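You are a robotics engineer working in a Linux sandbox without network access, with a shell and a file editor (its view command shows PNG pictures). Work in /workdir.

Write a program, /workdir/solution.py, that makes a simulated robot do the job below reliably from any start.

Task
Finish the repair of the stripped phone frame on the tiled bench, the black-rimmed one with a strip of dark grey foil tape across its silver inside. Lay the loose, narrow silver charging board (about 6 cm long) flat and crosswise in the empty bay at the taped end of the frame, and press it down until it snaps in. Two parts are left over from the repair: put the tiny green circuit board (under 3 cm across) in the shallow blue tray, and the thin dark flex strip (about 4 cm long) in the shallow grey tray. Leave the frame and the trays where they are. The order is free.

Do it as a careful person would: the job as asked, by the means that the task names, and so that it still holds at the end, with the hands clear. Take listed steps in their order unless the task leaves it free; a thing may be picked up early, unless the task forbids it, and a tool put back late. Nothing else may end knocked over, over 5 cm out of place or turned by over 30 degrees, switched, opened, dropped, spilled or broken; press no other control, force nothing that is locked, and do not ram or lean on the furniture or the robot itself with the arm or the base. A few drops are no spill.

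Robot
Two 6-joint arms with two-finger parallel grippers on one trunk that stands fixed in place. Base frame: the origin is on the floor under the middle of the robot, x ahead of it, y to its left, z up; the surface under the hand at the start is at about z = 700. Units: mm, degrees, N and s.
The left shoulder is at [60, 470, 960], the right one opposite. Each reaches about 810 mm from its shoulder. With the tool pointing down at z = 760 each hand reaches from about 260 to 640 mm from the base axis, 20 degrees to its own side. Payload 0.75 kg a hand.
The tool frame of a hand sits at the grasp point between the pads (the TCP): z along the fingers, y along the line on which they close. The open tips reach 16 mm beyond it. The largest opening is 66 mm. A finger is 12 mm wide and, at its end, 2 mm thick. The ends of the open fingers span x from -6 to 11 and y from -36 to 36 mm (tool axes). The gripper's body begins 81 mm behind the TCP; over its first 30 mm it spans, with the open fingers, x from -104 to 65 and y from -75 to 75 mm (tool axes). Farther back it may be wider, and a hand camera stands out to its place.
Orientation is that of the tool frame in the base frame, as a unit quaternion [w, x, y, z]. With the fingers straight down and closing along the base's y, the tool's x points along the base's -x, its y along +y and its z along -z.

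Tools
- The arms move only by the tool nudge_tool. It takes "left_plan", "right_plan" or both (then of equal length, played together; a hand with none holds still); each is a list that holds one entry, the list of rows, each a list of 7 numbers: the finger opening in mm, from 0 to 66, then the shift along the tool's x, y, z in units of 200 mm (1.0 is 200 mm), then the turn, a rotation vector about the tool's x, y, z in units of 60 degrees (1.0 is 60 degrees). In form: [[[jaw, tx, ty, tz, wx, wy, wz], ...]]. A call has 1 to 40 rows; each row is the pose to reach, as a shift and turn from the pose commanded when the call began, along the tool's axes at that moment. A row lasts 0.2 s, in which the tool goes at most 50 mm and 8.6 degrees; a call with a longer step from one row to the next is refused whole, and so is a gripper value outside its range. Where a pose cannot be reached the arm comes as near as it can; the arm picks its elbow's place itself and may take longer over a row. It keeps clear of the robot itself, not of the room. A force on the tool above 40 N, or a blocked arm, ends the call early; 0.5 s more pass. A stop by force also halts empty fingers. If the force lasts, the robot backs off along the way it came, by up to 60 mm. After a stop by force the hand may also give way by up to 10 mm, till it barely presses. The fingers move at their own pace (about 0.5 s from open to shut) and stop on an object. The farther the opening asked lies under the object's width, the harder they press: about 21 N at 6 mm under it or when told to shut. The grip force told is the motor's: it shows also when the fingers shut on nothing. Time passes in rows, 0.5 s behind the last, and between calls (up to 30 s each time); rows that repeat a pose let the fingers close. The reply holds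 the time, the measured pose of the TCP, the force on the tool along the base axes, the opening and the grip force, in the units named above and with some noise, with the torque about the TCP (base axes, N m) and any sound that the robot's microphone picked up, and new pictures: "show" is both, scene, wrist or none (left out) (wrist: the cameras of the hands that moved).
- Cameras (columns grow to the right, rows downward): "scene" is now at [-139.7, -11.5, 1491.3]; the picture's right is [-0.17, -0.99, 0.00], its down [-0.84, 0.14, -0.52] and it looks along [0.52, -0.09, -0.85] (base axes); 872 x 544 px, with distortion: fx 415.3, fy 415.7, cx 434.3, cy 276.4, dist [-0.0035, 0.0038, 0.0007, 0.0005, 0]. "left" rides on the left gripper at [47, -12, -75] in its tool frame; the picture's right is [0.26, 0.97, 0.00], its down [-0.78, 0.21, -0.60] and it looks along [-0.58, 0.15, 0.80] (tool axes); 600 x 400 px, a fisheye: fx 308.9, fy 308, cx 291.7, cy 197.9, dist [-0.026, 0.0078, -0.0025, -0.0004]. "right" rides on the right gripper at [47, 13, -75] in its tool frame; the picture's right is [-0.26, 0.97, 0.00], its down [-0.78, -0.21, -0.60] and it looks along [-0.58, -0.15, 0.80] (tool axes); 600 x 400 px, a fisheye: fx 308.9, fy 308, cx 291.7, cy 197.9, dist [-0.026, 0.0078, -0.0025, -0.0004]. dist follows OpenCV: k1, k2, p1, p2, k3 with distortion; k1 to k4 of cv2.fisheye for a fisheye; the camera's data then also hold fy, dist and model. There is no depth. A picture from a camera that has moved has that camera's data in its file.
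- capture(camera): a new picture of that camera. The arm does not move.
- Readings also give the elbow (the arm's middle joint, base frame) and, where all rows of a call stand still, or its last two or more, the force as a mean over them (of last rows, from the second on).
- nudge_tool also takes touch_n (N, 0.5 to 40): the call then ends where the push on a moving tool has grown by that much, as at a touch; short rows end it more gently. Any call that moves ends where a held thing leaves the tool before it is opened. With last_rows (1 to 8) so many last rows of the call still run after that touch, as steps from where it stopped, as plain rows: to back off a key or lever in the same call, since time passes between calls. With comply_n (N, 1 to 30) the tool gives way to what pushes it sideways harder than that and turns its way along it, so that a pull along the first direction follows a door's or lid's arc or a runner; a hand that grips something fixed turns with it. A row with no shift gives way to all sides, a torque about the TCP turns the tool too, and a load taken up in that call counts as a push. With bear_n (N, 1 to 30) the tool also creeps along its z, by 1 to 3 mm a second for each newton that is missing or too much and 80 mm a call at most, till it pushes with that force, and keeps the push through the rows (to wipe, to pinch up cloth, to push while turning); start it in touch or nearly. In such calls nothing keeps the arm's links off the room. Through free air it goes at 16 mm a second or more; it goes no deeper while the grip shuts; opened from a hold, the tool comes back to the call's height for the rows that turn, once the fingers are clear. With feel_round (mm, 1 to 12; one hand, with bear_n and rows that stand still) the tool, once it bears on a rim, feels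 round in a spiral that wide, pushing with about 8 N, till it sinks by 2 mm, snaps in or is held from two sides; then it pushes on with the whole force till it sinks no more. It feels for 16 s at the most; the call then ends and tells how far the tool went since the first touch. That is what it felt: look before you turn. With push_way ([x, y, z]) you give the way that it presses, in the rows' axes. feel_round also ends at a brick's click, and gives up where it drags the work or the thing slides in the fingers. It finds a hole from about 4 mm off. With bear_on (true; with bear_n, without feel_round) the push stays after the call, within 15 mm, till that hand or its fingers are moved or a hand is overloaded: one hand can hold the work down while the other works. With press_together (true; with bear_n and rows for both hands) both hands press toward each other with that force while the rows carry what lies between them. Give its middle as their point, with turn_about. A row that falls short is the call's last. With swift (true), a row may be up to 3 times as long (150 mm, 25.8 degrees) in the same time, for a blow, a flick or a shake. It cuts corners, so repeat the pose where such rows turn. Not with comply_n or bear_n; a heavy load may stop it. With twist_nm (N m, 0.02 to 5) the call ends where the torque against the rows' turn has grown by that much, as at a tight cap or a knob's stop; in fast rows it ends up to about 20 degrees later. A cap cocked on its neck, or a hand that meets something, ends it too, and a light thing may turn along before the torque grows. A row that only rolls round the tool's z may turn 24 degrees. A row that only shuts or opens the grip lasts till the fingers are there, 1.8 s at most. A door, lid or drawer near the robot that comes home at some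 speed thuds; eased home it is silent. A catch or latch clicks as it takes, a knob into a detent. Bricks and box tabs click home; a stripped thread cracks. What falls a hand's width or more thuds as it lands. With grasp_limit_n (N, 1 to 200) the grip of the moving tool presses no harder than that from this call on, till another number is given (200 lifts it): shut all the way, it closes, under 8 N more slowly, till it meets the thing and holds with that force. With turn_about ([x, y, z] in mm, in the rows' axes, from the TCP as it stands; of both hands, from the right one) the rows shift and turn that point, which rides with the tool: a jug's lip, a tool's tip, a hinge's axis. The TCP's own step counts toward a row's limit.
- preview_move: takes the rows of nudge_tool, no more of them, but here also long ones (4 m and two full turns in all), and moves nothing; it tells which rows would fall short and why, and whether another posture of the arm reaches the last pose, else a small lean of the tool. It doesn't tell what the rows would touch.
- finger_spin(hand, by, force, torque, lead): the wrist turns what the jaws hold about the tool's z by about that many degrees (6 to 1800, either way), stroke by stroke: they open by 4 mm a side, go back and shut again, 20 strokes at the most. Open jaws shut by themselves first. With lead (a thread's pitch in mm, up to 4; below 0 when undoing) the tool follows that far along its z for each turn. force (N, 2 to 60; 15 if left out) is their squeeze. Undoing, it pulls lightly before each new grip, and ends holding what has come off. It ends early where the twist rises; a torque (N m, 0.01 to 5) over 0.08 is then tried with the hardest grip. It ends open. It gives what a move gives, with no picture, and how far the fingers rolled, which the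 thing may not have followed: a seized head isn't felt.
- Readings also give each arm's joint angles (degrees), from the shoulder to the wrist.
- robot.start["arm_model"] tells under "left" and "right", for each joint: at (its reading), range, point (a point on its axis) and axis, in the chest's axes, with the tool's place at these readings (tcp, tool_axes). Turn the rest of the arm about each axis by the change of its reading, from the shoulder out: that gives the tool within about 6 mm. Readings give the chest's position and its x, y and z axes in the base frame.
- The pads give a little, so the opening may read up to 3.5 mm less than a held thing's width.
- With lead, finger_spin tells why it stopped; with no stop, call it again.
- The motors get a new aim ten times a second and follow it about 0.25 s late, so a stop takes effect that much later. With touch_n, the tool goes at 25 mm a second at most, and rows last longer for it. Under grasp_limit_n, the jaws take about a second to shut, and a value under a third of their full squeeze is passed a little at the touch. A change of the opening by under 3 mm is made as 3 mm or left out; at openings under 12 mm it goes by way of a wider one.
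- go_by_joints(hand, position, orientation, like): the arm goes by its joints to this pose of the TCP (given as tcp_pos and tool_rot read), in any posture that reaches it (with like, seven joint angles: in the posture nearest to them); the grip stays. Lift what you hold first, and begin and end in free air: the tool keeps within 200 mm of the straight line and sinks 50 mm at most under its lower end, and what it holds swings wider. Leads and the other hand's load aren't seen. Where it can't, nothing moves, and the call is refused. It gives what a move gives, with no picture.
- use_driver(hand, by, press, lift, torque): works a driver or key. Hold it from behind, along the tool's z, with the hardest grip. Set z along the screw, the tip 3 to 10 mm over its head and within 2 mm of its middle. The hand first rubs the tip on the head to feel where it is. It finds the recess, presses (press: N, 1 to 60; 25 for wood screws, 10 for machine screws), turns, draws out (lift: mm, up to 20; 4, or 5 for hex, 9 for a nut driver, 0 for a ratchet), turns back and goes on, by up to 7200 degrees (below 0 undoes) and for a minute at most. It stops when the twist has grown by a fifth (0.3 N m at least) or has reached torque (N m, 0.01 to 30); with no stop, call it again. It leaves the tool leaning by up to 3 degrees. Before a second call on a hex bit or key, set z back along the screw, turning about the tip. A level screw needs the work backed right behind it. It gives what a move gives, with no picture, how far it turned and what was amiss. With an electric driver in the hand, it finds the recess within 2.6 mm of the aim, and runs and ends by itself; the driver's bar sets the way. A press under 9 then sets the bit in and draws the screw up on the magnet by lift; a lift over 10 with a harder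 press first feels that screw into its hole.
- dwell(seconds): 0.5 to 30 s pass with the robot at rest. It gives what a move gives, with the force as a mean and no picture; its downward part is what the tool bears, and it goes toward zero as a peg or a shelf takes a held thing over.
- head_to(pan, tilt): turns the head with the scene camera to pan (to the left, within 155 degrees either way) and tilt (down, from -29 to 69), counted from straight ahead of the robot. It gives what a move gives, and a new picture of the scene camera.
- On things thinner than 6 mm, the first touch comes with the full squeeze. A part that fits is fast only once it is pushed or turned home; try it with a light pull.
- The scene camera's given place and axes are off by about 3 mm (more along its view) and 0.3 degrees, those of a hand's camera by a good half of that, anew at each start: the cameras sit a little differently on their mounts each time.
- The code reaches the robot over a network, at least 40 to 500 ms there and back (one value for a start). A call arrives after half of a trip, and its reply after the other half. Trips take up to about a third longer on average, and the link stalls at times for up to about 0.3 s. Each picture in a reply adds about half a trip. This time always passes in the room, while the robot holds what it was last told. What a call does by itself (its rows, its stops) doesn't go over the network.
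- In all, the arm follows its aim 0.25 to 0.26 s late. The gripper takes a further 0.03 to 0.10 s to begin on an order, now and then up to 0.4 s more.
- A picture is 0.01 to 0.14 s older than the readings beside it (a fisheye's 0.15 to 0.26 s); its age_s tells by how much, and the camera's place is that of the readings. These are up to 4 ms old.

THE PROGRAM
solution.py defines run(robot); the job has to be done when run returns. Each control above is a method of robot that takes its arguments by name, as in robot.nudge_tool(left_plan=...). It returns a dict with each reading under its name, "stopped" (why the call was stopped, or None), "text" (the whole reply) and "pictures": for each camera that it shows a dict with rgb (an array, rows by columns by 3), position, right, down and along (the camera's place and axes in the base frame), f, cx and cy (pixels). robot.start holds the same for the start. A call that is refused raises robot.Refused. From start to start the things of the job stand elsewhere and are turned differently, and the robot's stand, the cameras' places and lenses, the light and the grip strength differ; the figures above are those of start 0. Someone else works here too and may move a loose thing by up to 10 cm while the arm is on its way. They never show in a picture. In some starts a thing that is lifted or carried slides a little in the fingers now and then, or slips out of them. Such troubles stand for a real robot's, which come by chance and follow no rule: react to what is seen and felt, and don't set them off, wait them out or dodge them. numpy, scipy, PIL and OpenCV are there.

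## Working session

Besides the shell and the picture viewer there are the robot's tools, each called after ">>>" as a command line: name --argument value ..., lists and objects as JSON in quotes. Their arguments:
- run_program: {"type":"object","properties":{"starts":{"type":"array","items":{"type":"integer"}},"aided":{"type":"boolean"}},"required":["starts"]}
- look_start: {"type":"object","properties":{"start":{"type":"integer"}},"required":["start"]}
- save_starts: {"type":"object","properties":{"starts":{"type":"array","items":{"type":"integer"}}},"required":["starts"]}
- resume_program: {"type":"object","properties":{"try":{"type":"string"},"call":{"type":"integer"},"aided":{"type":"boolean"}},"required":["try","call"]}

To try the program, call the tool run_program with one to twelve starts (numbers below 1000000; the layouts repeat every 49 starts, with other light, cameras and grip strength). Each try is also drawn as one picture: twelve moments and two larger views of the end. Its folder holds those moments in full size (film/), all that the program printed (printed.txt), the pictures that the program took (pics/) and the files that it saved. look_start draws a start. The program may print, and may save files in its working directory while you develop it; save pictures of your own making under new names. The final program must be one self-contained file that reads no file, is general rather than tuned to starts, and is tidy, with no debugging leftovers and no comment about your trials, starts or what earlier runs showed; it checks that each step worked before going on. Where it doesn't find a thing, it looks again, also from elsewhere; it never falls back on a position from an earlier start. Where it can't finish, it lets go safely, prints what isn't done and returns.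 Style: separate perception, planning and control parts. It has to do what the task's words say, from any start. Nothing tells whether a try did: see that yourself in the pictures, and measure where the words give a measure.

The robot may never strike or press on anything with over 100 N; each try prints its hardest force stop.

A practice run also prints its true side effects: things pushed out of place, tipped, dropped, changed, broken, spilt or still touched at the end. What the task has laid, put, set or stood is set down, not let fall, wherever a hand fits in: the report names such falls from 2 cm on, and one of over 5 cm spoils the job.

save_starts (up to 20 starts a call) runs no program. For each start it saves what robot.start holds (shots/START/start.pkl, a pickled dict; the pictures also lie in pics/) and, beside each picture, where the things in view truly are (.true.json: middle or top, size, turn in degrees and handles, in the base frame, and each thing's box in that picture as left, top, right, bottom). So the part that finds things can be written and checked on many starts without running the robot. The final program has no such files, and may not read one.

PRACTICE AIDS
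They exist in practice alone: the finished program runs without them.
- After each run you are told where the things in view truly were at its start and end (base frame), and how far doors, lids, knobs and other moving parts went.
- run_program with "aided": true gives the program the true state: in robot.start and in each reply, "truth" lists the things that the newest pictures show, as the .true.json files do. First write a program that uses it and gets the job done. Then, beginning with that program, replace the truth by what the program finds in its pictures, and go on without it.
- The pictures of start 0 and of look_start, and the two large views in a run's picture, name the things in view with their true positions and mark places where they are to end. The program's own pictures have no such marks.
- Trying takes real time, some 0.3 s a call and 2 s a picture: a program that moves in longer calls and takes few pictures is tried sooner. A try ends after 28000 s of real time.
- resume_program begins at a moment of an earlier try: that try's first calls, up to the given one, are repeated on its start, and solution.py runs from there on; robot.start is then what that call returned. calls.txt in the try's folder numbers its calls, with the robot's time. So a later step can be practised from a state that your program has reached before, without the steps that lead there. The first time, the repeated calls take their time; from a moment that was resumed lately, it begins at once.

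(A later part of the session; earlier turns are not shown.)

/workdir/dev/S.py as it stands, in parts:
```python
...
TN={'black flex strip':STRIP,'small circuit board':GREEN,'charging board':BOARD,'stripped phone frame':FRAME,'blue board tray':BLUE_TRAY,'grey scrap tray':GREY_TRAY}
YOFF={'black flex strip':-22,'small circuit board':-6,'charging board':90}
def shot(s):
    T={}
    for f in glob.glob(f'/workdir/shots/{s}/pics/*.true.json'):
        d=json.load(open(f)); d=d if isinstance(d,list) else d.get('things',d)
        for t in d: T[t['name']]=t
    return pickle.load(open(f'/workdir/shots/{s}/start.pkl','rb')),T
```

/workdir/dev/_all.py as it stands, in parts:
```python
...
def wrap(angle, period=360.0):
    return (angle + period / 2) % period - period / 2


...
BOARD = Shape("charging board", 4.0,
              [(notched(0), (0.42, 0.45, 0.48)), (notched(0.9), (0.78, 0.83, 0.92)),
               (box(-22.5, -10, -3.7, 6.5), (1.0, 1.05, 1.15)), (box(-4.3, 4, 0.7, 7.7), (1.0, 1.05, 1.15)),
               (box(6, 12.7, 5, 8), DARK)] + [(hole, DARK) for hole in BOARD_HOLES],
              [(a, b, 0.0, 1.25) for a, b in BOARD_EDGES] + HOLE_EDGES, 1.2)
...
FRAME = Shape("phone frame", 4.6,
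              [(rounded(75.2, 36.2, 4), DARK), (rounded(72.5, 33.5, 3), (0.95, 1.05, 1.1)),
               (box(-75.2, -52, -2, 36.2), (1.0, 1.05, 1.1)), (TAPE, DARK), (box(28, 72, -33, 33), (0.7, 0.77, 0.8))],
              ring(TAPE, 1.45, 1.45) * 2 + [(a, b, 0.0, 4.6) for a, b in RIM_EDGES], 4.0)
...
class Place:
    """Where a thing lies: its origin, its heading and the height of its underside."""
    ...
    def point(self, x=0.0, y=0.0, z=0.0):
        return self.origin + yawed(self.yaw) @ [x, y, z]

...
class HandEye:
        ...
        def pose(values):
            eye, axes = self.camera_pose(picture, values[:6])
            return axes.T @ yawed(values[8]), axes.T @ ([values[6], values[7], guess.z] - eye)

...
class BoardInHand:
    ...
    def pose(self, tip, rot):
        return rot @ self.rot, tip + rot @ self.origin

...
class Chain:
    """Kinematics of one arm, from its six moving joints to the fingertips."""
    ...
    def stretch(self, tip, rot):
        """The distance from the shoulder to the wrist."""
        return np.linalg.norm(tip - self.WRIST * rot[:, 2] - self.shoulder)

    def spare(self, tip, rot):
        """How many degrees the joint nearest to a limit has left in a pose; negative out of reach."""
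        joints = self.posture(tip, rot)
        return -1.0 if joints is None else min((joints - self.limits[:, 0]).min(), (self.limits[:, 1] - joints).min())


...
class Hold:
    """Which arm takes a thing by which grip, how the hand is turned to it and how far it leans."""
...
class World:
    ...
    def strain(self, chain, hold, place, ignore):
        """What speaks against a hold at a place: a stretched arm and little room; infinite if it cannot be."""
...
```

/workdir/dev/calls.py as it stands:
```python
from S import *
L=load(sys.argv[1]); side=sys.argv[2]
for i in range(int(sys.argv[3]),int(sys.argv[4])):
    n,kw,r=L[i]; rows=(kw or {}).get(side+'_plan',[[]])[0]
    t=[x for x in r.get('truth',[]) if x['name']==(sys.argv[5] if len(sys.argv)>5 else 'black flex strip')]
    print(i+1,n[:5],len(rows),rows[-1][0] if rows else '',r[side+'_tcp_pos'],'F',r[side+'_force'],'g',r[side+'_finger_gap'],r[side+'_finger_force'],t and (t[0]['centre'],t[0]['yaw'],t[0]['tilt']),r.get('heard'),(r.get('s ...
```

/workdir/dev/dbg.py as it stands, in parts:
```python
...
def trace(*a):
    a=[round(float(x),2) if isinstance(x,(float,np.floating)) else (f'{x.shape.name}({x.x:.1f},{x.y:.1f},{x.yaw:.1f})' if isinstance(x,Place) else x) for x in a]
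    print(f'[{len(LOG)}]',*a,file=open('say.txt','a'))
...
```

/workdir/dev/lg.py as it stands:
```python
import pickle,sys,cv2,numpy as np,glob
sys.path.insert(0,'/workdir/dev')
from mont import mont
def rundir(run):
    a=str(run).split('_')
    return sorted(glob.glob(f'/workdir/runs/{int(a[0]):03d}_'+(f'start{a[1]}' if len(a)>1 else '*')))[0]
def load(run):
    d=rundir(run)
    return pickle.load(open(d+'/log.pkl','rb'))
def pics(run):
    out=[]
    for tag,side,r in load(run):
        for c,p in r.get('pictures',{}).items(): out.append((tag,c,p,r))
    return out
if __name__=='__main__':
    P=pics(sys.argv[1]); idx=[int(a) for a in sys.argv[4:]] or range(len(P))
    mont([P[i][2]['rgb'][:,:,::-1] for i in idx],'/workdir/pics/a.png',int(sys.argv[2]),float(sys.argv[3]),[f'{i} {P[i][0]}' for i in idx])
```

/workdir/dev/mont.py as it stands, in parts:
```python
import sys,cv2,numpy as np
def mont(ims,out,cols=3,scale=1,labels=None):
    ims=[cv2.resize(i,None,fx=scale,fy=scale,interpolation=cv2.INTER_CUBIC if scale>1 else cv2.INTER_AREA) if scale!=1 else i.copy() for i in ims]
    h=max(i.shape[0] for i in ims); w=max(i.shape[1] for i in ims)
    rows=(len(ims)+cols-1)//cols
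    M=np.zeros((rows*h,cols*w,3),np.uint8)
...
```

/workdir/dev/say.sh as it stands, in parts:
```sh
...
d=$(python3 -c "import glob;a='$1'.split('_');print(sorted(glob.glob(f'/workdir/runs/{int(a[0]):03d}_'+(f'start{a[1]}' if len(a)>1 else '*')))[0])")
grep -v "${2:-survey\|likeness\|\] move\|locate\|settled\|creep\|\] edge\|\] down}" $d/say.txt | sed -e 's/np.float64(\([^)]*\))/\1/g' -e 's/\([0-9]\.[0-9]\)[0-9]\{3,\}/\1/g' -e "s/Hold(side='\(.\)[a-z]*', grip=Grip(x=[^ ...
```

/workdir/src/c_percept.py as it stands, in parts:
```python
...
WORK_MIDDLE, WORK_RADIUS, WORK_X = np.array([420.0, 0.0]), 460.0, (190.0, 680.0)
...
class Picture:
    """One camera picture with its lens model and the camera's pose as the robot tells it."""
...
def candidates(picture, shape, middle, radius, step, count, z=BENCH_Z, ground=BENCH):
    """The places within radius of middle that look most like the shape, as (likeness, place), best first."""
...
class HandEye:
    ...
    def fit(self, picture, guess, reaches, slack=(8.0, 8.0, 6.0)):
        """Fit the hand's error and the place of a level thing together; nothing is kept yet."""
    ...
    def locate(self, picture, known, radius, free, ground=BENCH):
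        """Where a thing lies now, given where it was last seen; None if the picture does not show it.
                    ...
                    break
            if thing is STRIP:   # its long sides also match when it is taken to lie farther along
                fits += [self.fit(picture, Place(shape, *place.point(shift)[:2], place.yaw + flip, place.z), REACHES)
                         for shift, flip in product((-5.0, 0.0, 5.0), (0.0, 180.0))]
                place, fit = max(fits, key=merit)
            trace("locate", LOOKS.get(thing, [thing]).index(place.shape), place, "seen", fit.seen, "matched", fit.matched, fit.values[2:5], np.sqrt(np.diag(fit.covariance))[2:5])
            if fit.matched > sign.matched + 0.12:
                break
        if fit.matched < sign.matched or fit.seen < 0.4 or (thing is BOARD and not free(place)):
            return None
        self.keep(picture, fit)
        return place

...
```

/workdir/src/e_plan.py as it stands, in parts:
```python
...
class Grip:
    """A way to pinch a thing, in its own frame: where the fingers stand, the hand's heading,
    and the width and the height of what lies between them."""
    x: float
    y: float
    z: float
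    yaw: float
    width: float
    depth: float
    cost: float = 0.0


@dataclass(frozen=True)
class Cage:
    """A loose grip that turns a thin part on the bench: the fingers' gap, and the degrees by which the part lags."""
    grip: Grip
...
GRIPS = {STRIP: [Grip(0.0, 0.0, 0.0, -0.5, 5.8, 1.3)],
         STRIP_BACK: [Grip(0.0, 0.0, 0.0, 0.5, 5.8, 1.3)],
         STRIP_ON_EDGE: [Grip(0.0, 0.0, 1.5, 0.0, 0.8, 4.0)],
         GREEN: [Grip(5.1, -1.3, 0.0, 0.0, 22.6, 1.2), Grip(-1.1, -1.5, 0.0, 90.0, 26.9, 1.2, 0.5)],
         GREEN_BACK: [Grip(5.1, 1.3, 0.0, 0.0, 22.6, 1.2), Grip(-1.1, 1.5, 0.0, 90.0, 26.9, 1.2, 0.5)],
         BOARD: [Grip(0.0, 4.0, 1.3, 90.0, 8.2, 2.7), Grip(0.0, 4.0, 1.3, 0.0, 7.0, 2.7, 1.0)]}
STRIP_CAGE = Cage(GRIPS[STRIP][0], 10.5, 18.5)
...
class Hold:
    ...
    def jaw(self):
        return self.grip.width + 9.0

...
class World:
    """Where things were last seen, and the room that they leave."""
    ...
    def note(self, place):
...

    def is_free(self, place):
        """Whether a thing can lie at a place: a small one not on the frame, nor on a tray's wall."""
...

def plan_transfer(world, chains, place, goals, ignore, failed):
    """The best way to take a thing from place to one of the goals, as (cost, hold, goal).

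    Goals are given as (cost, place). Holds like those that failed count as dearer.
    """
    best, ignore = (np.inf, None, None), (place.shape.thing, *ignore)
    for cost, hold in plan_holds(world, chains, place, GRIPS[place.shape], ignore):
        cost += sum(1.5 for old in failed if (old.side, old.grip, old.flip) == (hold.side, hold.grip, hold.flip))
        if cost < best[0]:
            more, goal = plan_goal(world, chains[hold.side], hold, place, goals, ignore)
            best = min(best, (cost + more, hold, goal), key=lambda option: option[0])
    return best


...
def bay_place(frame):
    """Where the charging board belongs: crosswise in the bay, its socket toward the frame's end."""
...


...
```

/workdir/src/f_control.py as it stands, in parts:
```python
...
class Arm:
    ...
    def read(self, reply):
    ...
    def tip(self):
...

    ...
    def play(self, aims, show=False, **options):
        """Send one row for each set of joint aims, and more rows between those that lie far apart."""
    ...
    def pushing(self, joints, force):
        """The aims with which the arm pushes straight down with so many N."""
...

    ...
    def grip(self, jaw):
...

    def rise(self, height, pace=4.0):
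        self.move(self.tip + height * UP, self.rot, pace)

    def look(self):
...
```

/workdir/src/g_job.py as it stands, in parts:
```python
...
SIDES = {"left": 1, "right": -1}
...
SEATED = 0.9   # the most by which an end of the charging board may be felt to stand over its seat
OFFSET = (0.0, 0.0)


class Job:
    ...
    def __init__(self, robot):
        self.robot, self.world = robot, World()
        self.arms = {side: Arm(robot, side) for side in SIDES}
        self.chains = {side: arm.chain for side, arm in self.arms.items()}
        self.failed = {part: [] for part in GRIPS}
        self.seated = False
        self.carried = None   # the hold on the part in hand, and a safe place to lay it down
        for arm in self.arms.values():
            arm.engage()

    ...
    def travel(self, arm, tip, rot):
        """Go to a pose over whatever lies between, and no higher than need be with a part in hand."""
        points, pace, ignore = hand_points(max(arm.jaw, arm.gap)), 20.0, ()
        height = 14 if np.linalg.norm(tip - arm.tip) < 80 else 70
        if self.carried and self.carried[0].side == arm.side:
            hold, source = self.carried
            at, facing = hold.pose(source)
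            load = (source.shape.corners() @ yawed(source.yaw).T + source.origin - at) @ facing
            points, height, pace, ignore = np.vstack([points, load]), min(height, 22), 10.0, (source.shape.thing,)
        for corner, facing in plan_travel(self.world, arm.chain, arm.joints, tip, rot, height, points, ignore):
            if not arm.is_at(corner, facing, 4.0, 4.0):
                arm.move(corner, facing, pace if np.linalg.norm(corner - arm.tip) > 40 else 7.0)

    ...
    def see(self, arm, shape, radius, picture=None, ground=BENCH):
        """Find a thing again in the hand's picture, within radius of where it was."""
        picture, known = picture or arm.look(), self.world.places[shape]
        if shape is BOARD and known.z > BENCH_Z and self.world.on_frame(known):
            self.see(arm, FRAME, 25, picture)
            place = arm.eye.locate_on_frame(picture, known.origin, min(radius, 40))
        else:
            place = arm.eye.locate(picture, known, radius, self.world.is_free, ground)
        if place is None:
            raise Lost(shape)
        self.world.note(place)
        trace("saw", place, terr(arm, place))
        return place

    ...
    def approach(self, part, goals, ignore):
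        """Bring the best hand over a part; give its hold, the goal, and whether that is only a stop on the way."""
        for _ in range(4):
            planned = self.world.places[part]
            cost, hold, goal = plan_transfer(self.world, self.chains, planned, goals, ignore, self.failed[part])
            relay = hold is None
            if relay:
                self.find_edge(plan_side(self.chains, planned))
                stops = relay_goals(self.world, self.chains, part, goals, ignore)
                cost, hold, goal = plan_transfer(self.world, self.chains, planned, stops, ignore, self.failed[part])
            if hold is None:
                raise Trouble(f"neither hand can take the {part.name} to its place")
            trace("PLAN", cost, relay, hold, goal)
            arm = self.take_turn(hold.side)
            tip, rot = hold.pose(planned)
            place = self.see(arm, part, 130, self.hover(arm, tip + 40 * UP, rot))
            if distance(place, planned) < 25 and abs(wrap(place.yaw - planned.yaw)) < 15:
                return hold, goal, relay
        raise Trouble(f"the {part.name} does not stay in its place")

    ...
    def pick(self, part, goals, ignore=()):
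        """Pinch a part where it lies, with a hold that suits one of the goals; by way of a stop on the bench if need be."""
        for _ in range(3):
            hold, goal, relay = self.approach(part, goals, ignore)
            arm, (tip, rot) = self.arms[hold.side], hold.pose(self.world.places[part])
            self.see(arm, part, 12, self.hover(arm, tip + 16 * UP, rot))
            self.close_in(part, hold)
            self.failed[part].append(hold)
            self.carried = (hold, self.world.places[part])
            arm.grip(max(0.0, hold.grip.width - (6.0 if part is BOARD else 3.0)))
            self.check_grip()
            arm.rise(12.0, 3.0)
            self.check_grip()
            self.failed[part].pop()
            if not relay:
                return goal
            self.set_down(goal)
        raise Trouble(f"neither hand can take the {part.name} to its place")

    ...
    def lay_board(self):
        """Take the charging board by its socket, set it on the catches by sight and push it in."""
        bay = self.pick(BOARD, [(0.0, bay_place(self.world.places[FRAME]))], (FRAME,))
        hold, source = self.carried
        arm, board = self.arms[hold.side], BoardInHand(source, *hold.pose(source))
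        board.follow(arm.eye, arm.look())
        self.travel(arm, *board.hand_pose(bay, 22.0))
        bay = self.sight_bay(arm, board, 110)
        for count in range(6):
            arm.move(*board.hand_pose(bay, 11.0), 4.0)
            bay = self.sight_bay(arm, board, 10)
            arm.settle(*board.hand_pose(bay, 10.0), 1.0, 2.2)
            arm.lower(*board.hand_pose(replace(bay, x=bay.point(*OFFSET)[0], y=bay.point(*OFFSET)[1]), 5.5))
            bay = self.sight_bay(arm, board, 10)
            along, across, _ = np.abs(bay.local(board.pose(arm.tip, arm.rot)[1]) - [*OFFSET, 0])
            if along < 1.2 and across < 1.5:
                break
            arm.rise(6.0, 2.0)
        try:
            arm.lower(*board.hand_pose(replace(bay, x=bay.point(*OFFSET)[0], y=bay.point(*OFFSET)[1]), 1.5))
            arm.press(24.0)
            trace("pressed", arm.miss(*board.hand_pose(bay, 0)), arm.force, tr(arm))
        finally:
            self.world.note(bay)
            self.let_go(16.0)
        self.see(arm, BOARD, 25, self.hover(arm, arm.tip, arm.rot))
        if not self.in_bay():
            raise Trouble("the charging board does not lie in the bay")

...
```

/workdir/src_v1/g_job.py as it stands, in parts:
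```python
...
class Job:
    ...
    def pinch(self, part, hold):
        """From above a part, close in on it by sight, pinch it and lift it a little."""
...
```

>>> run_program --starts '[0,7,3]' --aided true

```text
start 0: the program ran to its end; ended at 647 s after 268 calls; force stops 3, the hardest at 40 N; side effects: none; picture: runs/036_start0/film.png
truly, at the start (base frame, mm): stripped phone frame middle [500.0, 3.0, 703.0], turned -2.0 degrees; small circuit board middle [363.0, 246.0, 701.0], turned -124.0 degrees; board tray top [494.0, 214.0, 702.0], turned -76.0 degrees; black flex strip middle [433.0, -221.0, 701.0], turned 90.0 degrees; scrap tray top [589.0, -258.0, 702.0], turned 62.0 degrees; charging board middle [470.0, 80.0, 702.0], turned -90.0 degrees; blue board tray middle [494.0, 214.0, 712.0], turned -76.0 degrees; foil tape tail middle [463.0, 24.0, 702.0], turned to 0.2 degrees (shut 0.0, open 100.0); foil tape tail middle [462.0, 8.0, 702.0], turned to -0.2 degrees (shut 0.0, open 100.0); foil tape strip middle [461.0, -11.0, 702.0], turned -2.0 degrees; grey scrap tray middle [589.0, -258.0, 712.0], turned 62.0 degrees; empty red can middle [666.0, 404.0, 768.0], turned -132.0 degrees
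truly, at the end (base frame, mm): stripped phone frame middle [500.0, 3.0, 703.0], turned -2.0 degrees; small circuit board middle [363.0, 246.0, 701.0], turned -124.0 degrees; board tray top [494.0, 214.0, 702.0], turned -76.0 degrees; black flex strip middle [433.0, -221.0, 701.0], turned 90.0 degrees; scrap tray top [589.0, -258.0, 702.0], turned 62.0 degrees; charging board middle [469.0, 75.0, 702.0], turned -87.0 degrees; far board catch middle [439.0, 37.0, 703.0], slid to -0.0 (shut 0.0, open 1.0); foil tape tail middle [463.0, 24.0, 702.0], turned to 0.2 degrees (shut 0.0, open 100.0); foil tape tail middle [462.0, 8.0, 702.0], turned to -0.2 degrees (shut 0.0, open 100.0); foil tape strip middle [461.0, -11.0, 702.0], turned -2.0 degrees; near board catch middle [436.0, -26.0, 703.0], slid to -0.0 (shut 0.0, open 1.0); blue board tray middle [494.0, 214.0, 712.0], turned -76.0 degrees; small ivory phone shell middle [779.0, 251.0, 709.0], turned -95.0 degrees; white backlight panel middle [767.0, 276.0, 713.0], turned -128.0 degrees; grey scrap tray middle [589.0, -258.0, 712.0], turned 62.0 degrees; black phone back cover middle [809.0, 217.0, 702.0], turned -52.0 degrees
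truly, parts that move: foil tape tail turns from 0 (shut) to 100 (open) degrees: 0.2 at the start, 0.2 to 0.2 on the way, 0.2 at the end; foil tape tail turns from 0 (shut) to 100 (open) degrees: -0.2 at the start, -0.2 to -0.2 on the way, -0.2 at the end; far board catch slides from 0 (shut) to 1 (open) mm: -0 at the start, -0 to -0 on the way, -0 at the end; near board catch slides from 0 (shut) to 1 (open) mm: -0 at the start, -0 to -0 on the way, -0 at the end

start 7: the program ran to its end; ended at 474 s after 204 calls; force stops 0; side effects: none; picture: runs/036_start7/film.png
truly, at the start (base frame, mm): stripped phone frame middle [403.0, -36.0, 703.0], turned -34.0 degrees; small circuit board middle [319.0, 261.0, 701.0], turned -48.0 degrees; board tray top [478.0, 253.0, 702.0], turned 2.0 degrees; black flex strip middle [280.0, -167.0, 701.0], turned 148.0 degrees; scrap tray top [432.0, -257.0, 702.0], turned -80.0 degrees; blue board tray middle [478.0, 253.0, 712.0], turned 2.0 degrees; grey scrap tray middle [432.0, -257.0, 712.0], turned -80.0 degrees; foil tape strip middle [362.0, -28.0, 702.0], turned -34.0 degrees; near board catch middle [333.0, -28.0, 703.0], slid to -0.0 (shut 0.0, open 1.0); foil tape tail middle [374.0, -12.0, 702.0], turned to -0.2 degrees (shut 0.0, open 100.0); empty red can middle [566.0, 404.0, 768.0], turned -132.0 degrees; foil tape tail middle [382.0, 2.0, 702.0], turned to 0.2 degrees (shut 0.0, open 100.0); charging board middle [370.0, 80.0, 702.0], turned -90.0 degrees; white backlight panel middle [667.0, 276.0, 713.0], turned -128.0 degrees; small ivory phone shell middle [679.0, 251.0, 709.0], turned -95.0 degrees; white tablet back cover middle [681.0, 322.0, 707.0], turned -89.0 degrees
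truly, at the end (base frame, mm): stripped phone frame middle [403.0, -36.0, 703.0], turned -34.0 degrees; small circuit board middle [319.0, 261.0, 701.0], turned -48.0 degrees; board tray top [478.0, 253.0, 702.0], turned 2.0 degrees; black flex strip middle [280.0, -167.0, 701.0], turned 148.0 degrees; scrap tray top [432.0, -257.0, 702.0], turned -80.0 degrees; charging board middle [370.0, 73.0, 702.0], turned -90.0 degrees; far board catch middle [368.0, 25.0, 703.0], slid to -0.0 (shut 0.0, open 1.0); foil tape tail middle [382.0, 2.0, 702.0], turned to 0.2 degrees (shut 0.0, open 100.0); foil tape tail middle [374.0, -12.0, 702.0], turned to -0.2 degrees (shut 0.0, open 100.0); foil tape strip middle [362.0, -28.0, 702.0], turned -34.0 degrees; near board catch middle [333.0, -28.0, 703.0], slid to -0.0 (shut 0.0, open 1.0); blue board tray middle [478.0, 253.0, 712.0], turned 2.0 degrees; grey scrap tray middle [432.0, -257.0, 712.0], turned -80.0 degrees; small ivory phone shell middle [679.0, 251.0, 709.0], turned -95.0 degrees; white backlight panel middle [667.0, 276.0, 713.0], turned -128.0 degrees; black phone back cover middle [709.0, 217.0, 702.0], turned -52.0 degrees
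truly, parts that move: near board catch slides from 0 (shut) to 1 (open) mm: -0 at the start, -0 to -0 on the way, -0 at the end; foil tape tail turns from 0 (shut) to 100 (open) degrees: -0.2 at the start, -0.2 to -0.2 on the way, -0.2 at the end; foil tape tail turns from 0 (shut) to 100 (open) degrees: 0.2 at the start, 0.2 to 0.2 on the way, 0.2 at the end; far board catch slides from 0 (shut) to 1 (open) mm: -0 at the start, -0 to -0 on the way, -0 at the end

start 3: the program ran to its end; ended at 599 s after 249 calls; force stops 0; side effects: none; picture: runs/036_start3/film.png
truly, at the start (base frame, mm): stripped phone frame middle [425.0, 24.0, 703.0], turned -17.0 degrees; small circuit board middle [371.0, 284.0, 701.0], turned -152.0 degrees; board tray top [500.0, 270.0, 702.0], turned -90.0 degrees; black flex strip middle [280.0, -149.0, 701.0], turned 126.0 degrees; scrap tray top [412.0, -234.0, 702.0], turned 3.0 degrees; charging board middle [370.0, 180.0, 702.0], turned -90.0 degrees; blue board tray middle [500.0, 270.0, 712.0], turned -90.0 degrees; foil tape tail middle [394.0, 54.0, 702.0], turned to 0.2 degrees (shut 0.0, open 100.0); foil tape tail middle [390.0, 39.0, 702.0], turned to -0.2 degrees (shut 0.0, open 100.0); near board catch middle [356.0, 12.0, 703.0], slid to -0.0 (shut 0.0, open 1.0); foil tape strip middle [384.0, 20.0, 702.0], turned -17.0 degrees; empty red can middle [566.0, 504.0, 768.0], turned -132.0 degrees; grey scrap tray middle [412.0, -234.0, 712.0], turned 3.0 degrees; white backlight panel middle [667.0, 376.0, 713.0], turned -128.0 degrees; small ivory phone shell middle [679.0, 351.0, 709.0], turned -95.0 degrees; black phone back cover middle [709.0, 317.0, 702.0], turned -52.0 degrees
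truly, at the end (base frame, mm): stripped phone frame middle [425.0, 24.0, 703.0], turned -17.0 degrees; small circuit board middle [371.0, 284.0, 701.0], turned -152.0 degrees; board tray top [500.0, 270.0, 702.0], turned -90.0 degrees; black flex strip middle [280.0, -149.0, 701.0], turned 126.0 degrees; scrap tray top [412.0, -234.0, 702.0], turned 3.0 degrees; charging board middle [378.0, 173.0, 702.0], turned -92.0 degrees; far board catch middle [374.0, 73.0, 703.0], slid to -0.0 (shut 0.0, open 1.0); foil tape tail middle [394.0, 54.0, 702.0], turned to 0.2 degrees (shut 0.0, open 100.0); foil tape tail middle [390.0, 39.0, 702.0], turned to -0.2 degrees (shut 0.0, open 100.0); blue board tray middle [500.0, 270.0, 712.0], turned -90.0 degrees; foil tape strip middle [384.0, 20.0, 702.0], turned -17.0 degrees; small ivory phone shell middle [679.0, 351.0, 709.0], turned -95.0 degrees; white backlight panel middle [667.0, 376.0, 713.0], turned -128.0 degrees; black phone back cover middle [709.0, 317.0, 702.0], turned -52.0 degrees; grey scrap tray middle [412.0, -234.0, 712.0], turned 3.0 degrees; empty red can middle [566.0, 504.0, 768.0], turned -132.0 degrees
truly, parts that move: foil tape tail turns from 0 (shut) to 100 (open) degrees: 0.2 at the start, 0.2 to 0.2 on the way, 0.2 at the end; foil tape tail turns from 0 (shut) to 100 (open) degrees: -0.2 at the start, -0.2 to -0.2 on the way, -0.2 at the end; near board catch slides from 0 (shut) to 1 (open) mm: -0 at the start, -0 to -0 on the way, -0 at the end; far board catch slides from 0 (shut) to 1 (open) mm: -0 at the start, -0 to -0 on the way, -0 at the end
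```

```bash
cd /workdir; for s in 0 7 3; do echo == $s; grep -a "FELT\|PINCH\|TROUBLE\|STOPPED\|PLAN" runs/036_start$s/say.txt | sed -e 's/T([0-9.]*,[0-9.]*,702.0,y[-0-9]*,t0) T/T/' | cut -c1-170; done
```

```text
== 0
[6] PLAN 10.43 False Hold(side='left', grip=Grip(x=0.0, y=4.0, z=1.3, yaw=90.0, width=8.2, depth=2.7, cost=0.0), flip=0.0, lean=-10) charging board(426.5,5.9,90.0)
[21] FELT bench -0.3 -0.52 7.77 T(470.0,80.0,702.0,y0,t0)
[31] FELT plate17 2.27 1.78 9.23 T(470.0,80.0,702.0,y0,t0)
[38] FELT plate12 1.15 0.26 8.66 T(470.0,80.0,702.0,y0,t0)
[44] FELT socket 5.27 2.75 7.56 T(470.0,80.0,702.0,y0,t0)
[54] FELT middle 3.44 3.13 7.16 T(470.0,80.0,702.0,y0,t0)
[62] FELT bench0 0.73 -0.39 7.2 T(469.0,80.0,702.0,y0,t0)
[75] PINCH A 0 d 0.23 h 0.0 -0.12 (7.8, 13.0) ok 7.8 T(471.0,81.0,702.0,y0,t0) T(471.0,81.0,712.0,y1,t0)
[91] STOPPED stopped in row 1 (left hand): the force on the tool passed its limit at 40 N (the readings are from after the stop); the commanded pose is now the measured o
[92] TROUBLE Trouble('the left arm was stopped: stopped in row 1 (left hand): the force on the tool passed its limit at 40 N (the readings are from after the stop); the c
[115] PINCH A 1.3 d -0.12 h 0.41 0.72 (7.8, 13.0) ok 7.8 T(472.0,79.0,702.0,y1,t0) T(472.0,80.0,712.0,y1,t0)
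[142] PINCH B 0.7 d 0.96 h 1.82 2.02 (4.2, 0.2) ok 4.2 T(472.0,79.0,702.0,y1,t0) T(472.0,79.0,702.0,y1,t0)
[160] STOPPED stopped in row 3 (left hand): the held thing left the tool; the commanded pose is now the measured one
[161] PINCH B 1.3 d 0.98 h 0.5 0.61 (7.7, 16.3) LEFT 6.0 T(472.0,78.0,702.0,y1,t0) T(473.0,78.0,702.0,y1,t0)
[173] PINCH C 0.7 d 0.96 h 0.39 1.9 (0.9, 0.0) ok 0.9 T(471.0,77.0,702.0,y2,t0) T(471.0,77.0,702.0,y2,t0)
[190] PINCH C 1.3 d 1.21 h 2.31 2.59 (0.0, 2.1) ok 0.0 T(472.0,77.0,702.0,y2,t0) T(472.0,77.0,702.0,y2,t0)
[205] STOPPED stopped in row 1 (left hand): the force on the tool passed its limit at 40 N (the readings are from after the stop); the commanded pose is now the measured 
[206] TROUBLE Trouble('the left arm was stopped: stopped in row 1 (left hand): the force on the tool passed its limit at 40 N (the readings are from after the stop); the 
[235] STOPPED stopped in row 1 (left hand): the force on the tool passed its limit at 40 N (the readings are from after the stop); the commanded pose is now the measured 
[236] TROUBLE Trouble('the left arm was stopped: stopped in row 1 (left hand): the force on the tool passed its limit at 40 N (the readings are from after the stop); the 
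[265] PINCH E 0 d 0.05 h -0.99 -1.12 (7.8, 12.3) ok 7.8 T(472.0,76.0,702.0,y2,t0) T(472.0,76.0,714.0,y2,t0)
== 7
[6] PLAN 2.69 False Hold(side='left', grip=Grip(x=0.0, y=4.0, z=1.3, yaw=90.0, width=8.2, depth=2.7, cost=0.0), flip=0.0, lean=-5) charging board(351.7,-0.3,418.4)
[19] FELT bench 0.17 -0.23 7.73 T(370.0,80.0,702.0,y0,t0)
[24] FELT plate17 1.99 0.57 7.11 T(369.0,80.0,702.0,y0,t0)
[34] FELT plate12 0.45 0.36 9.46 T(370.0,79.0,702.0,y0,t0)
[38] FELT socket 3.65 3.16 8.55 T(370.0,79.0,702.0,y0,t0)
[45] FELT middle 3.07 2.97 8.94 T(370.0,78.0,702.0,y0,t0)
[55] FELT bench0 -0.24 -0.34 8.02 T(370.0,79.0,702.0,y0,t0)
[72] PINCH A 0 d 1.25 h 0.0 -0.11 (7.7, 14.7) ok 7.7 T(370.0,79.0,702.0,y0,t0) T(370.0,79.0,713.0,y0,t0)
[88] PINCH A 0.7 d 1.25 h 0.31 3.81 (2.5, 0.2) ok 2.5 T(369.0,77.0,702.0,y0,t0) T(369.0,77.0,702.0,y0,t0)
[101] PINCH A 1.3 d 0.97 h 0.2 4.43 (1.8, 0.0) ok 1.8 T(368.0,77.0,702.0,y0,t0) T(368.0,77.0,702.0,y0,t0)
[112] PINCH B 0.7 d 1.06 h 0.29 2.51 (5.8, 0.1) ok 5.8 T(368.0,77.0,702.0,y0,t0) T(368.0,77.0,702.0,y0,t0)
[129] PINCH B 1.3 d 0.98 h 1.29 1.6 (5.6, 0.0) ok 5.6 T(368.0,77.0,702.0,y0,t0) T(368.0,77.0,702.0,y0,t0)
[144] PINCH C 0.7 d 0.93 h 0.39 5.13 (0.0, 0.6) ok 0.0 T(371.0,73.0,702.0,y0,t0) T(371.0,73.0,702.0,y0,t0)
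[159] PINCH C 1.3 d 0.91 h 1.29 1.4 (0.4, 0.2) ok 0.4 T(371.0,73.0,702.0,y0,t0) T(371.0,73.0,702.0,y0,t0)
[172] PINCH D 0.7 d 1.49 h 1.19 0.62 (0.2, 0.1) ok 0.4 T(371.0,74.0,702.0,y0,t1) T(371.0,74.0,702.0,y0,t0)
[183] PINCH D 1.3 d 1.19 h 0.79 1.21 (0.0, 20.4) ok 0.0 T(371.0,73.0,702.0,y0,t0) T(371.0,73.0,702.0,y0,t0)
[201] PINCH E 0 d 0.89 h -0.1 -0.4 (7.7, 18.4) ok 7.7 T(370.0,73.0,702.0,y0,t0) T(370.0,73.0,711.0,y0,t0)
== 3
[6] PLAN 2.29 False Hold(side='left', grip=Grip(x=0.0, y=4.0, z=1.3, yaw=90.0, width=8.2, depth=2.7, cost=0.0), flip=0.0, lean=-5) charging board(365.8,37.9,434.2)
[18] FELT bench -0.16 -0.16 9.38 T(370.0,180.0,702.0,y0,t0)
[22] FELT plate17 1.45 1.35 7.85 T(370.0,180.0,702.0,y0,t0)
[34] FELT plate12 1.25 1.25 7.57 T(371.0,179.0,702.0,y0,t2)
[40] FELT socket 3.95 3.95 6.32 T(370.0,179.0,702.0,y0,t0)
[47] FELT middle 3.72 3.62 8.01 T(371.0,178.0,702.0,y0,t0)
[54] FELT bench0 0.04 0.03 7.45 T(371.0,179.0,702.0,y0,t0)
[69] PINCH A 0 d 1.33 h 0.0 0.82 (2.6, 0.6) ok 2.6 T(371.0,178.0,702.0,y0,t0) T(371.0,178.0,702.0,y0,t0)
[89] PINCH A 0.7 d 1.12 h 0.19 2.2 (2.1, 0.1) ok 2.1 T(371.0,177.0,702.0,y1,t0) T(371.0,177.0,702.0,y1,t0)
[109] PINCH A 1.3 d 0.0 h 0.21 0.29 (7.5, 26.9) ok 7.5 T(372.0,177.0,702.0,y1,t0) T(371.0,178.0,712.0,y1,t0)
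[128] PINCH B 0.7 d 1.32 h 0.49 8.24 (5.3, 0.0) ok 5.3 T(378.0,174.0,702.0,y-2,t0) T(378.0,174.0,702.0,y-2,t0)
[164] PINCH B 1.3 d -0.15 h 0.79 1.18 (7.7, 24.4) ok 7.7 T(379.0,174.0,702.0,y-2,t0) T(379.0,174.0,713.0,y-2,t0)
[181] PINCH C 0.7 d 1.05 h 0.59 1.01 (8.3, 4.6) ok 8.3 T(380.0,173.0,703.0,y-2,t5) T(380.0,173.0,714.0,y-2,t5)
[193] PINCH C 1.3 d 1.31 h 0.61 1.71 (0.0, 25.8) ok 0.0 T(378.0,172.0,702.0,y-3,t0) T(378.0,172.0,702.0,y-3,t0)
[208] PINCH D 0.7 d -0.41 h 0.4 0.69 (7.8, 14.8) ok 7.8 T(379.0,173.0,702.0,y-2,t0) T(378.0,173.0,713.0,y-2,t0)
[231] PINCH D 1.3 d 1.31 h 0.19 1.21 (0.0, 18.4) ok 0.0 T(380.0,173.0,702.0,y-2,t0) T(380.0,173.0,702.0,y-2,t0)
[246] PINCH E 0 d 1.1 h -0.01 -0.41 (7.5, 26.8) ok 7.5 T(381.0,173.0,702.0,y-2,t0) T(380.0,174.0,713.0,y-3,t0)
```

```bash
cd /workdir/dev; python3 calls.py 36_0 left 86 94 "charging board"; python3 calls.py 36_0 left 202 207 "charging board"; python3 -c "
from S import *
L=load('36_0')
for i in (88,89,90,91,203,204,205,234): 
    print(i+1,L[i][0],np.array(L[i][1].get('left_plan',[[]])[0])[:2]*[1,200,200,200,60,60,60] if L[i][0]=='nudge_tool' else '', L[i][2]['left_joint angles'],L[i][2]['left_moment'])
print(L[90][2]['text'])
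"
```

```text
87 nudge 7 17.2 [469.5, 90.5, 728.8] F [2.0, -1.0, -1.8] g 17.2 0.1 ([467.0, 81.0, 702.0], -89.0, 0) None 
88 nudge 1 17.2 [469.5, 90.5, 728.9] F [0.8, -1.0, -0.9] g 17.2 0.0 ([467.0, 81.0, 702.0], -89.0, 0) None 
89 nudge 10 17.2 [470.7, 89.9, 723.8] F [8.7, -7.3, 0.9] g 17.2 0.0 ([467.0, 80.0, 702.0], -89.0, 0) None 
90 nudge 6 17.2 [471.3, 89.2, 724.2] F [5.8, -3.6, -2.9] g 17.2 0.1 ([467.0, 80.0, 702.0], -89.0, 0) None 
91 nudge 6 2.2 [472.8, 89.3, 727.2] F [6.1, -4.8, 0.4] g 7.0 0.1 ([470.0, 80.0, 702.0], -90.0, 0) None stopped in row 1 (left hand): the force on the too
92 go_by 0  [472.0, 89.8, 724.7] F [0.7, 0.2, 5.0] g 7.0 0.1 ([470.0, 80.0, 702.0], -90.0, 0) None 
93 nudge 10 2.2 [470.8, 90.6, 742.9] F [5.4, -4.1, -5.1] g 2.6 0.1 ([472.0, 80.0, 702.0], -89.0, 0) None 
94 nudge 6 2.2 [470.3, 92.1, 748.0] F [-8.4, 6.2, -1.7] g 2.6 0.2 ([472.0, 80.0, 702.0], -89.0, 0) None 
203 nudge 10 17.2 [474.5, 86.2, 723.5] F [10.8, -7.1, 0.7] g 16.8 0.1 ([472.0, 77.0, 702.0], -88.0, 0) None 
204 nudge 6 17.2 [474.5, 86.0, 724.4] F [-4.6, 3.4, -1.7] g 17.0 0.1 ([472.0, 77.0, 702.0], -88.0, 0) None 
205 nudge 6 0.0 [474.6, 85.7, 726.3] F [0.0, 0.3, 1.7] g 6.1 0.0 ([473.0, 77.0, 702.0], -88.0, 0) None stopped in row 1 (left hand): the force on the too
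206 go_by 0  [473.6, 86.6, 724.8] F [0.0, 0.2, 8.1] g 6.1 0.0 ([473.0, 77.0, 702.0], -88.0, 0) None 
207 nudge 10 0.0 [473.0, 86.7, 743.8] F [-8.3, 6.6, -2.2] g 0.0 3.9 ([472.0, 76.0, 702.0], -88.0, 0) None 
89 nudge_tool [[17.2  -2.98  1.53  7.52 -0.36 -0.59  0.05]
 [17.2  -4.15  1.85 11.37 -0.4  -0.74  0.11]] [39.1, 55.7, 0.0, 66.8, 13.4, 51.2, 130.6] [0.08, 0.32, -0.03]
90 nudge_tool [[ 17.2   10.5   -4.81 -18.77   1.27   1.62   0.5 ]
 [ 17.2   10.5   -4.81 -18.77   1.27   1.62   0.5 ]] [39.1, 55.6, 0.0, 66.9, 13.5, 51.0, 130.6] [0.08, -0.02, -0.04]
91 nudge_tool [[ 2.2 -0.   0.   0.   0.   0.   0. ]
 [ 2.2 -0.   0.   0.   0.   0.   0. ]] [39.1, 55.3, 0.0, 66.8, 13.0, 51.1, 130.7] [0.23, 0.22, -0.17]
92 go_by_joints  [39.1, 55.5, 0.0, 66.9, 13.1, 50.9, 130.7] [-0.15, -0.16, 0.06]
204 nudge_tool [[ 17.2   10.76  -4.06 -18.46   1.35   1.67   0.03]
 [ 17.2   10.76  -4.06 -18.46   1.35   1.67   0.03]] [39.1, 56.5, 0.0, 64.9, 13.5, 52.1, 132.0] [-0.03, -0.15, -0.01]
205 nudge_tool [[ 0.  0.  0. -0.  0.  0.  0.]
 [ 0.  0.  0. -0.  0.  0.  0.]] [39.2, 56.4, 0.0, 64.8, 13.2, 52.3, 132.1] [0.11, -0.03, -0.13]
206 go_by_joints  [39.2, 56.5, 0.0, 64.8, 13.3, 52.5, 132.1] [0.2, 0.18, -0.09]
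235 nudge_tool [[ 0. -0. -0.  0.  0.  0.  0.]
 [ 0. -0. -0.  0.  0.  0.  0.]] [39.2, 56.2, 0.0, 64.7, 13.4, 52.7, 131.8] [0.04, -0.08, -0.08]
time: 217.5
left_tcp_pos: [472.8, 89.3, 727.2]
left_tool_rot: [0.086, 0.757, -0.644, 0.067]
left_force: [6.1, -4.8, 0.4]
left_mean force: [3.3, -2.04, 2.62]
left_moment: [0.23, 0.22, -0.17]
left_finger_gap: 7.0
left_finger_force: 0.1
left_joint angles: [39.1, 55.3, 0.0, 66.8, 13.0, 51.1, 130.7]
left_elbow: [278.0, 293.1, 1082.2]
right_tcp_pos: [383.9, -258.8, 1058.6]
right_tool_rot: [0.003, -0.002, 1.0, 0.002]
right_force: [0.6, 0.2, 0.4]
right_mean force: [-0.18, 0.08, -0.52]
right_moment: [0.02, -0.01, 0.05]
right_finger_gap: 66.0
right_finger_force: 0.1
right_joint angles: [33.1, 5.0, 0.0, 84.1, 0.0, 90.6, 32.9]
right_elbow: [132.0, -423.0, 1254.0]
left joints allow a turn about the tool's z of: [300.0, -40.0]
chest position: [0.1, 0.0, 960.1]
chest axes: [[1.0, 0.0, 0.0], [0.0, 1.0, 0.0], [0.0, 0.0, 1.0]]
head pan, tilt: [0.1, 53.9]
stops so far: 1, the hardest at 40 N
stopped in row 1 (left hand): the force on the tool passed its limit at 40 N (the readings are from after the stop); the commanded pose is now the measured one
```

```bash
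cd /workdir; rm -rf src_v2; cp -r src src_v2; python3 - <<'EOF'
import re
def sub(f,a,b,n=1):
    s=open(f).read(); assert s.count(a)>=1,(f,a); 
    if n==1: assert s.count(a)==1,(f,a,s.count(a))
    open(f,'w').write(s.replace(a,b))
E='src/e_plan.py'; F='src/f_control.py'; G='src/g_job.py'; C='src/c_percept.py'
sub(E,'''    and the width and the height of what lies between them."""''','''    the width and the height of what lies between them, and by how much they open wider than that."""''')
sub(E,'''    cost: float = 0.0


@dataclass(frozen=True)
class Cage''','''    cost: float = 0.0
    play: float = 9.0


@dataclass(frozen=True)
class Cage''')
sub(E,"BOARD: [Grip(0.0, 4.0, 1.3, 90.0, 8.2, 2.7), Grip(0.0, 4.0, 1.3, 0.0, 7.0, 2.7, 1.0)]}","BOARD: [Grip(0.0, 4.0, 1.3, 90.0, 8.2, 2.7, 0.0, 6.5), Grip(0.0, 4.0, 1.3, 0.0, 7.0, 2.7, 3.0, 6.5)]}")
sub(E,"return self.grip.width + 9.0","return self.grip.width + self.grip.play")
sub(E,'''def plan_transfer(world, chains, place, goals, ignore, failed):
    """The best way to take a thing from place to one of the goals, as (cost, hold, goal).

    Goals are given as (cost, place). Holds like those that failed count as dearer.
    """''','''def plan_transfer(world, chains, place, goals, ignore):
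    """The best way to take a thing from place to one of the goals (cost, place), as (cost, hold, goal)."""''')
sub(E,'''        cost += sum(1.5 for old in failed if (old.side, old.grip, old.flip) == (hold.side, hold.grip, hold.flip))
''','''        if place.shape is BOARD and hold.grip.yaw + hold.flip == 270:   # over the bay the fingers would hide the frame
            cost += 15.0
''')
sub(F,'''    def rise(self, height''','''    def pinch(self, width, squeeze):
        """Close on a low thing in two stages, bearing down so that the fingertips stay at its foot."""
        for jaw in (width + 3.3, max(0.0, width - squeeze)):
            self.play([self.pushing(self.joints, 7.0)] * 3)
            trace("pinch", self.tip[2])
            self.grip(jaw)
        self.play([self.pushing(self.joints, 2.5)] * 2)

    def rise(self, height''')
sub(G,"        self.failed = {part: [] for part in GRIPS}\n","")
sub(G,", ignore, self.failed[part])",", ignore)",2)
sub(G,"            self.failed[part].append(hold)\n","")
sub(G,"            self.failed[part].pop()\n","")
sub(G,"arm.grip(max(0.0, hold.grip.width - (6.0 if part is BOARD else 3.0)))","arm.pinch(hold.grip.width, 6.0 if part is BOARD else 3.0)")
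sub(G,'''        picture, known = picture or arm.look(), self.world.places[shape]
''','''        def possible(place):
            return abs(wrap(place.yaw - known.yaw)) < 60 if shape is FRAME else self.world.is_free(place)

        picture, known = picture or arm.look(), self.world.places[shape]
''')
sub(G,"place = arm.eye.locate(picture, known, radius, self.world.is_free, ground)","place = arm.eye.locate(picture, known, radius, possible, ground)")
sub(G,"OFFSET = (0.0, 0.0)\n","")
sub(G,"replace(bay, x=bay.point(*OFFSET)[0], y=bay.point(*OFFSET)[1])","bay",2)
sub(G," - [*OFFSET, 0])",")")
sub(C,'''        if fit.matched < sign.matched or fit.seen < 0.4 or (thing is BOARD and not free(place)):
            return None
''','''        if fit.matched < sign.matched or fit.seen < 0.4 or (thing is BOARD and not free(place)):
            self.covariance = self.covariance + np.diag(np.square([0.0, 0.0, 1.5, 0.8, 0.8, 0.0]))
            return None
''')
EOF
cd dev; cat > t11.py <<'EOF'
from S import *
for s in range(20):
    st,T=shot(s)
    pic=Picture(st['pictures']['scene'])
    W=World()
    for n,sh in TN.items():
        if n in T: W.note(Place(sh,*T[n]['centre'][:2],T[n]['yaw']+YOFF.get(n,0)))
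    ch={k:Chain(k,st) for k in SIDES}
    if BOARD not in W.places or FRAME not in W.places: print(s,'missing',[p.name for p in W.places]); continue
    c,h,g=plan_transfer(W,ch,W.places[BOARD],[(0.0,bay_place(W.places[FRAME]))],(FRAME,))
    f=candidates(pic,FRAME,WORK_MIDDLE,WORK_RADIUS,3.0,3)
    print(s,T['charging board']['centre'][:2],T['charging board']['yaw'],T['stripped phone frame']['centre'][:2],T['stripped phone frame']['yaw'],'%.1f'%c,h and (h.side,h.grip.yaw,h.flip,h.lean),[(round(a,2),round(wrap(p.yaw-W.places[FRAME].yaw))) for a,p in f])
EOF
python3 t11.py
```

```text
0 [470.0, 80.0] -90.0 [500.0, 3.0] -2.0 13.2 ('left', 90.0, 0.0, -15) [(0.76, -2), (0.55, -180), (0.47, -101)]
1 [370.0, 80.0] -90.0 [474.0, -17.0] -27.0 3.9 ('left', 90.0, 0.0, -10) [(0.74, -1), (0.6, -179), (0.49, -64)]
2 [370.0, 30.0] -90.0 [433.0, -86.0] 74.0 6.2 ('right', 90.0, 0.0, 15) [(0.77, 1), (0.63, 179), (0.5, -145)]
3 [370.0, 180.0] -90.0 [425.0, 24.0] -17.0 2.2 ('left', 90.0, 0.0, 0) [(0.8, 1), (0.61, -177), (0.5, -74)]
4 [420.0, 130.0] -90.0 [446.0, 4.0] -97.0 3.2 ('left', 90.0, 0.0, -10) [(0.75, -2), (0.49, -176), (0.47, -156)]
5 [370.0, 30.0] -90.0 [496.0, -62.0] -29.0 8.5 ('left', 90.0, 0.0, -25) [(0.77, 1), (0.6, -177), (0.47, -70)]
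6 [370.0, 80.0] -90.0 [425.0, -32.0] 29.0 10.9 ('left', 0.0, 180.0, 20) [(0.74, -1), (0.62, -179), (0.48, 46)]
7 [370.0, 80.0] -90.0 [403.0, -36.0] -34.0 2.7 ('left', 90.0, 0.0, -5) [(0.8, 2), (0.61, -180), (0.56, 125)]
8 [370.0, 130.0] -90.0 [431.0, -6.0] -157.0 10.8 ('left', 0.0, 180.0, -25) [(0.74, -1), (0.63, -179), (0.52, 66)]
9 [370.0, 30.0] -90.0 [414.0, -119.0] -32.0 5.3 ('right', 90.0, 0.0, 15) [(0.81, 0), (0.65, 178), (0.47, 107)]
10 [370.0, 130.0] -90.0 [413.0, 16.0] -173.0 18.2 ('left', 0.0, 180.0, -20) [(0.74, -1), (0.61, -179), (0.56, 82)]
11 [420.0, 130.0] -90.0 [487.0, 26.0] 57.0 19.1 ('left', 0.0, 0.0, -20) [(0.77, -2), (0.62, -180), (0.5, -148)]
12 [420.0, 30.0] -90.0 [497.0, -127.0] -43.0 12.4 ('right', 90.0, 0.0, 20) [(0.84, -1), (0.63, -179), (0.54, 146)]
13 [370.0, 80.0] -90.0 [412.0, -19.0] 64.0 inf None [(0.81, -1), (0.65, -179), (0.51, -123)]
14 [320.0, 80.0] -90.0 [354.0, -51.0] -159.0 7.3 ('right', 90.0, 0.0, 20) [(0.81, 1), (0.61, 179), (0.47, 68)]
15 [370.0, 30.0] -90.0 [381.0, -30.0] 8.0 6.1 ('right', 90.0, 0.0, 15) [(0.79, 0), (0.55, -178), (0.53, -99)]
16 [420.0, 130.0] -90.0 [486.0, -24.0] 6.0 12.6 ('left', 0.0, 180.0, 20) [(0.74, 2), (0.61, -176), (0.52, 113)]
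17 [370.0, 30.0] -90.0 [381.0, -132.0] 69.0 6.4 ('right', 90.0, 0.0, 15) [(0.78, -2), (0.64, -176), (0.5, -144)]
18 [370.0, 30.0] -90.0 [420.0, -69.0] -103.0 6.1 ('right', 90.0, 0.0, 20) [(0.78, 0), (0.55, -178), (0.49, 12)]
19 [320.0, 30.0] -90.0 [413.0, -134.0] -38.0 3.4 ('right', 90.0, 0.0, 10) [(0.74, 2), (0.63, -176), (0.48, 121)]
```

```bash
cd /workdir/dev; cat > t12.py <<'EOF'
from S import *
for s in map(int,sys.argv[1:]):
    st,T=shot(s)
    W=World()
    for n,sh in TN.items():
        if n in T: W.note(Place(sh,*T[n]['centre'][:2],T[n]['yaw']+YOFF.get(n,0)))
    ch={k:Chain(k,st) for k in SIDES}
    B=W.places[BOARD]; bay=bay_place(W.places[FRAME]); print(s,'board',B.origin,B.yaw,'bay',bay.origin,wrap(bay.yaw))
    for side,grip,flip in product(ch,GRIPS[BOARD],(0.,180.)):
        best=[]
        for lean in range(-30,31,5):
            h=Hold(side,grip,flip,lean); c=ch[side]
            a,b=(W.strain(c,h,p,(BOARD,FRAME)) for p in (B,bay))
            if a+b<np.inf: best.append((round(a+b+(lean/12)**2,1),lean,round(a,1),round(b,1),[round(c.stretch(*h.pose(p))) for p in (B,bay)],[round(c.spare(*h.pose(p))) for p in (B,bay)]))
        if best: print('  ',side,grip.yaw,flip,min(best))
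EOF
python3 t12.py 6 8 10 11 16 13 12 0 | sed 's/np.float64(\([^)]*\))/\1/g'
```

```text
6 board [370.  80. 700.] 0.0 bay [370.38 -62.39 701.5 ] 119.0
   left 0.0 0.0 (3.6, -20, 0.2, 0.6, [544, 553], [10, -4])
   left 0.0 180.0 (3.6, 20, 0.2, 0.6, [544, 553], [12, 11])
   right 90.0 0.0 (10.5, 20, 4.4, 3.3, [581, 575], [3, 4])
   right 90.0 180.0 (10.5, -20, 4.4, 3.3, [581, 575], [5, 2])
8 board [370. 130. 700.] 0.0 bay [488.49  18.51 701.5 ] -67.0
   left 0.0 0.0 (4.7, 20, 0.0, 1.9, [420, 565], [30, 8])
   left 0.0 180.0 (4.7, -20, 0.0, 1.9, [420, 565], [30, 9])
10 board [370. 130. 700.] 0.0 bay [475.02  23.72 701.5 ] -83.0
   left 90.0 0.0 (15.1, 15, 8.2, 5.3, [500, 586], [20, 2])
   left 90.0 180.0 (15.1, -15, 8.2, 5.3, [500, 586], [19, 3])
   left 0.0 0.0 (11.9, 20, 7.6, 1.6, [420, 563], [30, 8])
   left 0.0 180.0 (11.9, -20, 7.6, 1.6, [420, 563], [30, 9])
11 board [420. 130. 700.] 0.0 bay [453.04 -26.47 701.5 ] 147.0
   left 0.0 0.0 (10.1, -20, 4.0, 3.3, [548, 575], [9, 7])
   left 0.0 180.0 (10.1, 20, 4.0, 3.3, [548, 575], [11, 5])
16 board [420. 130. 700.] 0.0 bay [423.85 -30.63 701.5 ] 96.0
   left 90.0 0.0 (9.5, -25, 0.0, 5.2, [446, 585], [26, 2])
   left 90.0 180.0 (9.5, 25, 0.0, 5.2, [446, 585], [26, 2])
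   left 0.0 0.0 (4.8, -20, 0.3, 1.6, [548, 563], [9, 9])
   left 0.0 180.0 (4.8, 20, 0.3, 1.6, [548, 563], [11, 8])
13 board [370.  80. 700.] 0.0 bay [384.69 -75.22 701.5 ] 154.0
   left 0.0 0.0 (8.3, -20, 0.2, 5.3, [545, 586], [10, 3])
   left 0.0 180.0 (8.3, 20, 0.2, 5.3, [545, 586], [12, 2])
   right 90.0 0.0 (10.8, 20, 4.4, 3.7, [581, 577], [3, 4])
   right 90.0 180.0 (10.8, -20, 4.4, 3.7, [581, 577], [5, 1])
12 board [420.  30. 700.] 0.0 bay [451.22 -84.45 701.5 ] 47.0
   left 90.0 0.0 (11.3, -30, 0.0, 5.1, [501, 585], [18, 3])
   left 90.0 180.0 (11.3, 30, 0.0, 5.1, [501, 585], [18, 2])
   right 90.0 0.0 (6.6, 20, 2.6, 1.3, [570, 560], [6, 9])
   right 90.0 180.0 (6.6, -20, 2.6, 1.3, [570, 560], [7, 8])
   right 0.0 0.0 (8.4, 20, 5.6, 0.0, [587, 487], [1, 22])
   right 0.0 180.0 (8.4, -20, 5.6, 0.0, [587, 487], [2, -1])
0 board [470.  80. 700.] 0.0 bay [437.53   5.08 701.5 ] 88.0
   left 90.0 0.0 (8.3, -10, 3.9, 3.7, [543, 577], [13, 6])
   left 90.0 180.0 (8.3, 10, 3.9, 3.7, [543, 577], [13, 5])
   left 0.0 0.0 (15.9, -5, 10.4, 5.4, [579, 586], [3, 3])
   left 0.0 180.0 (15.9, 5, 10.4, 5.4, [579, 586], [5, 2])
```

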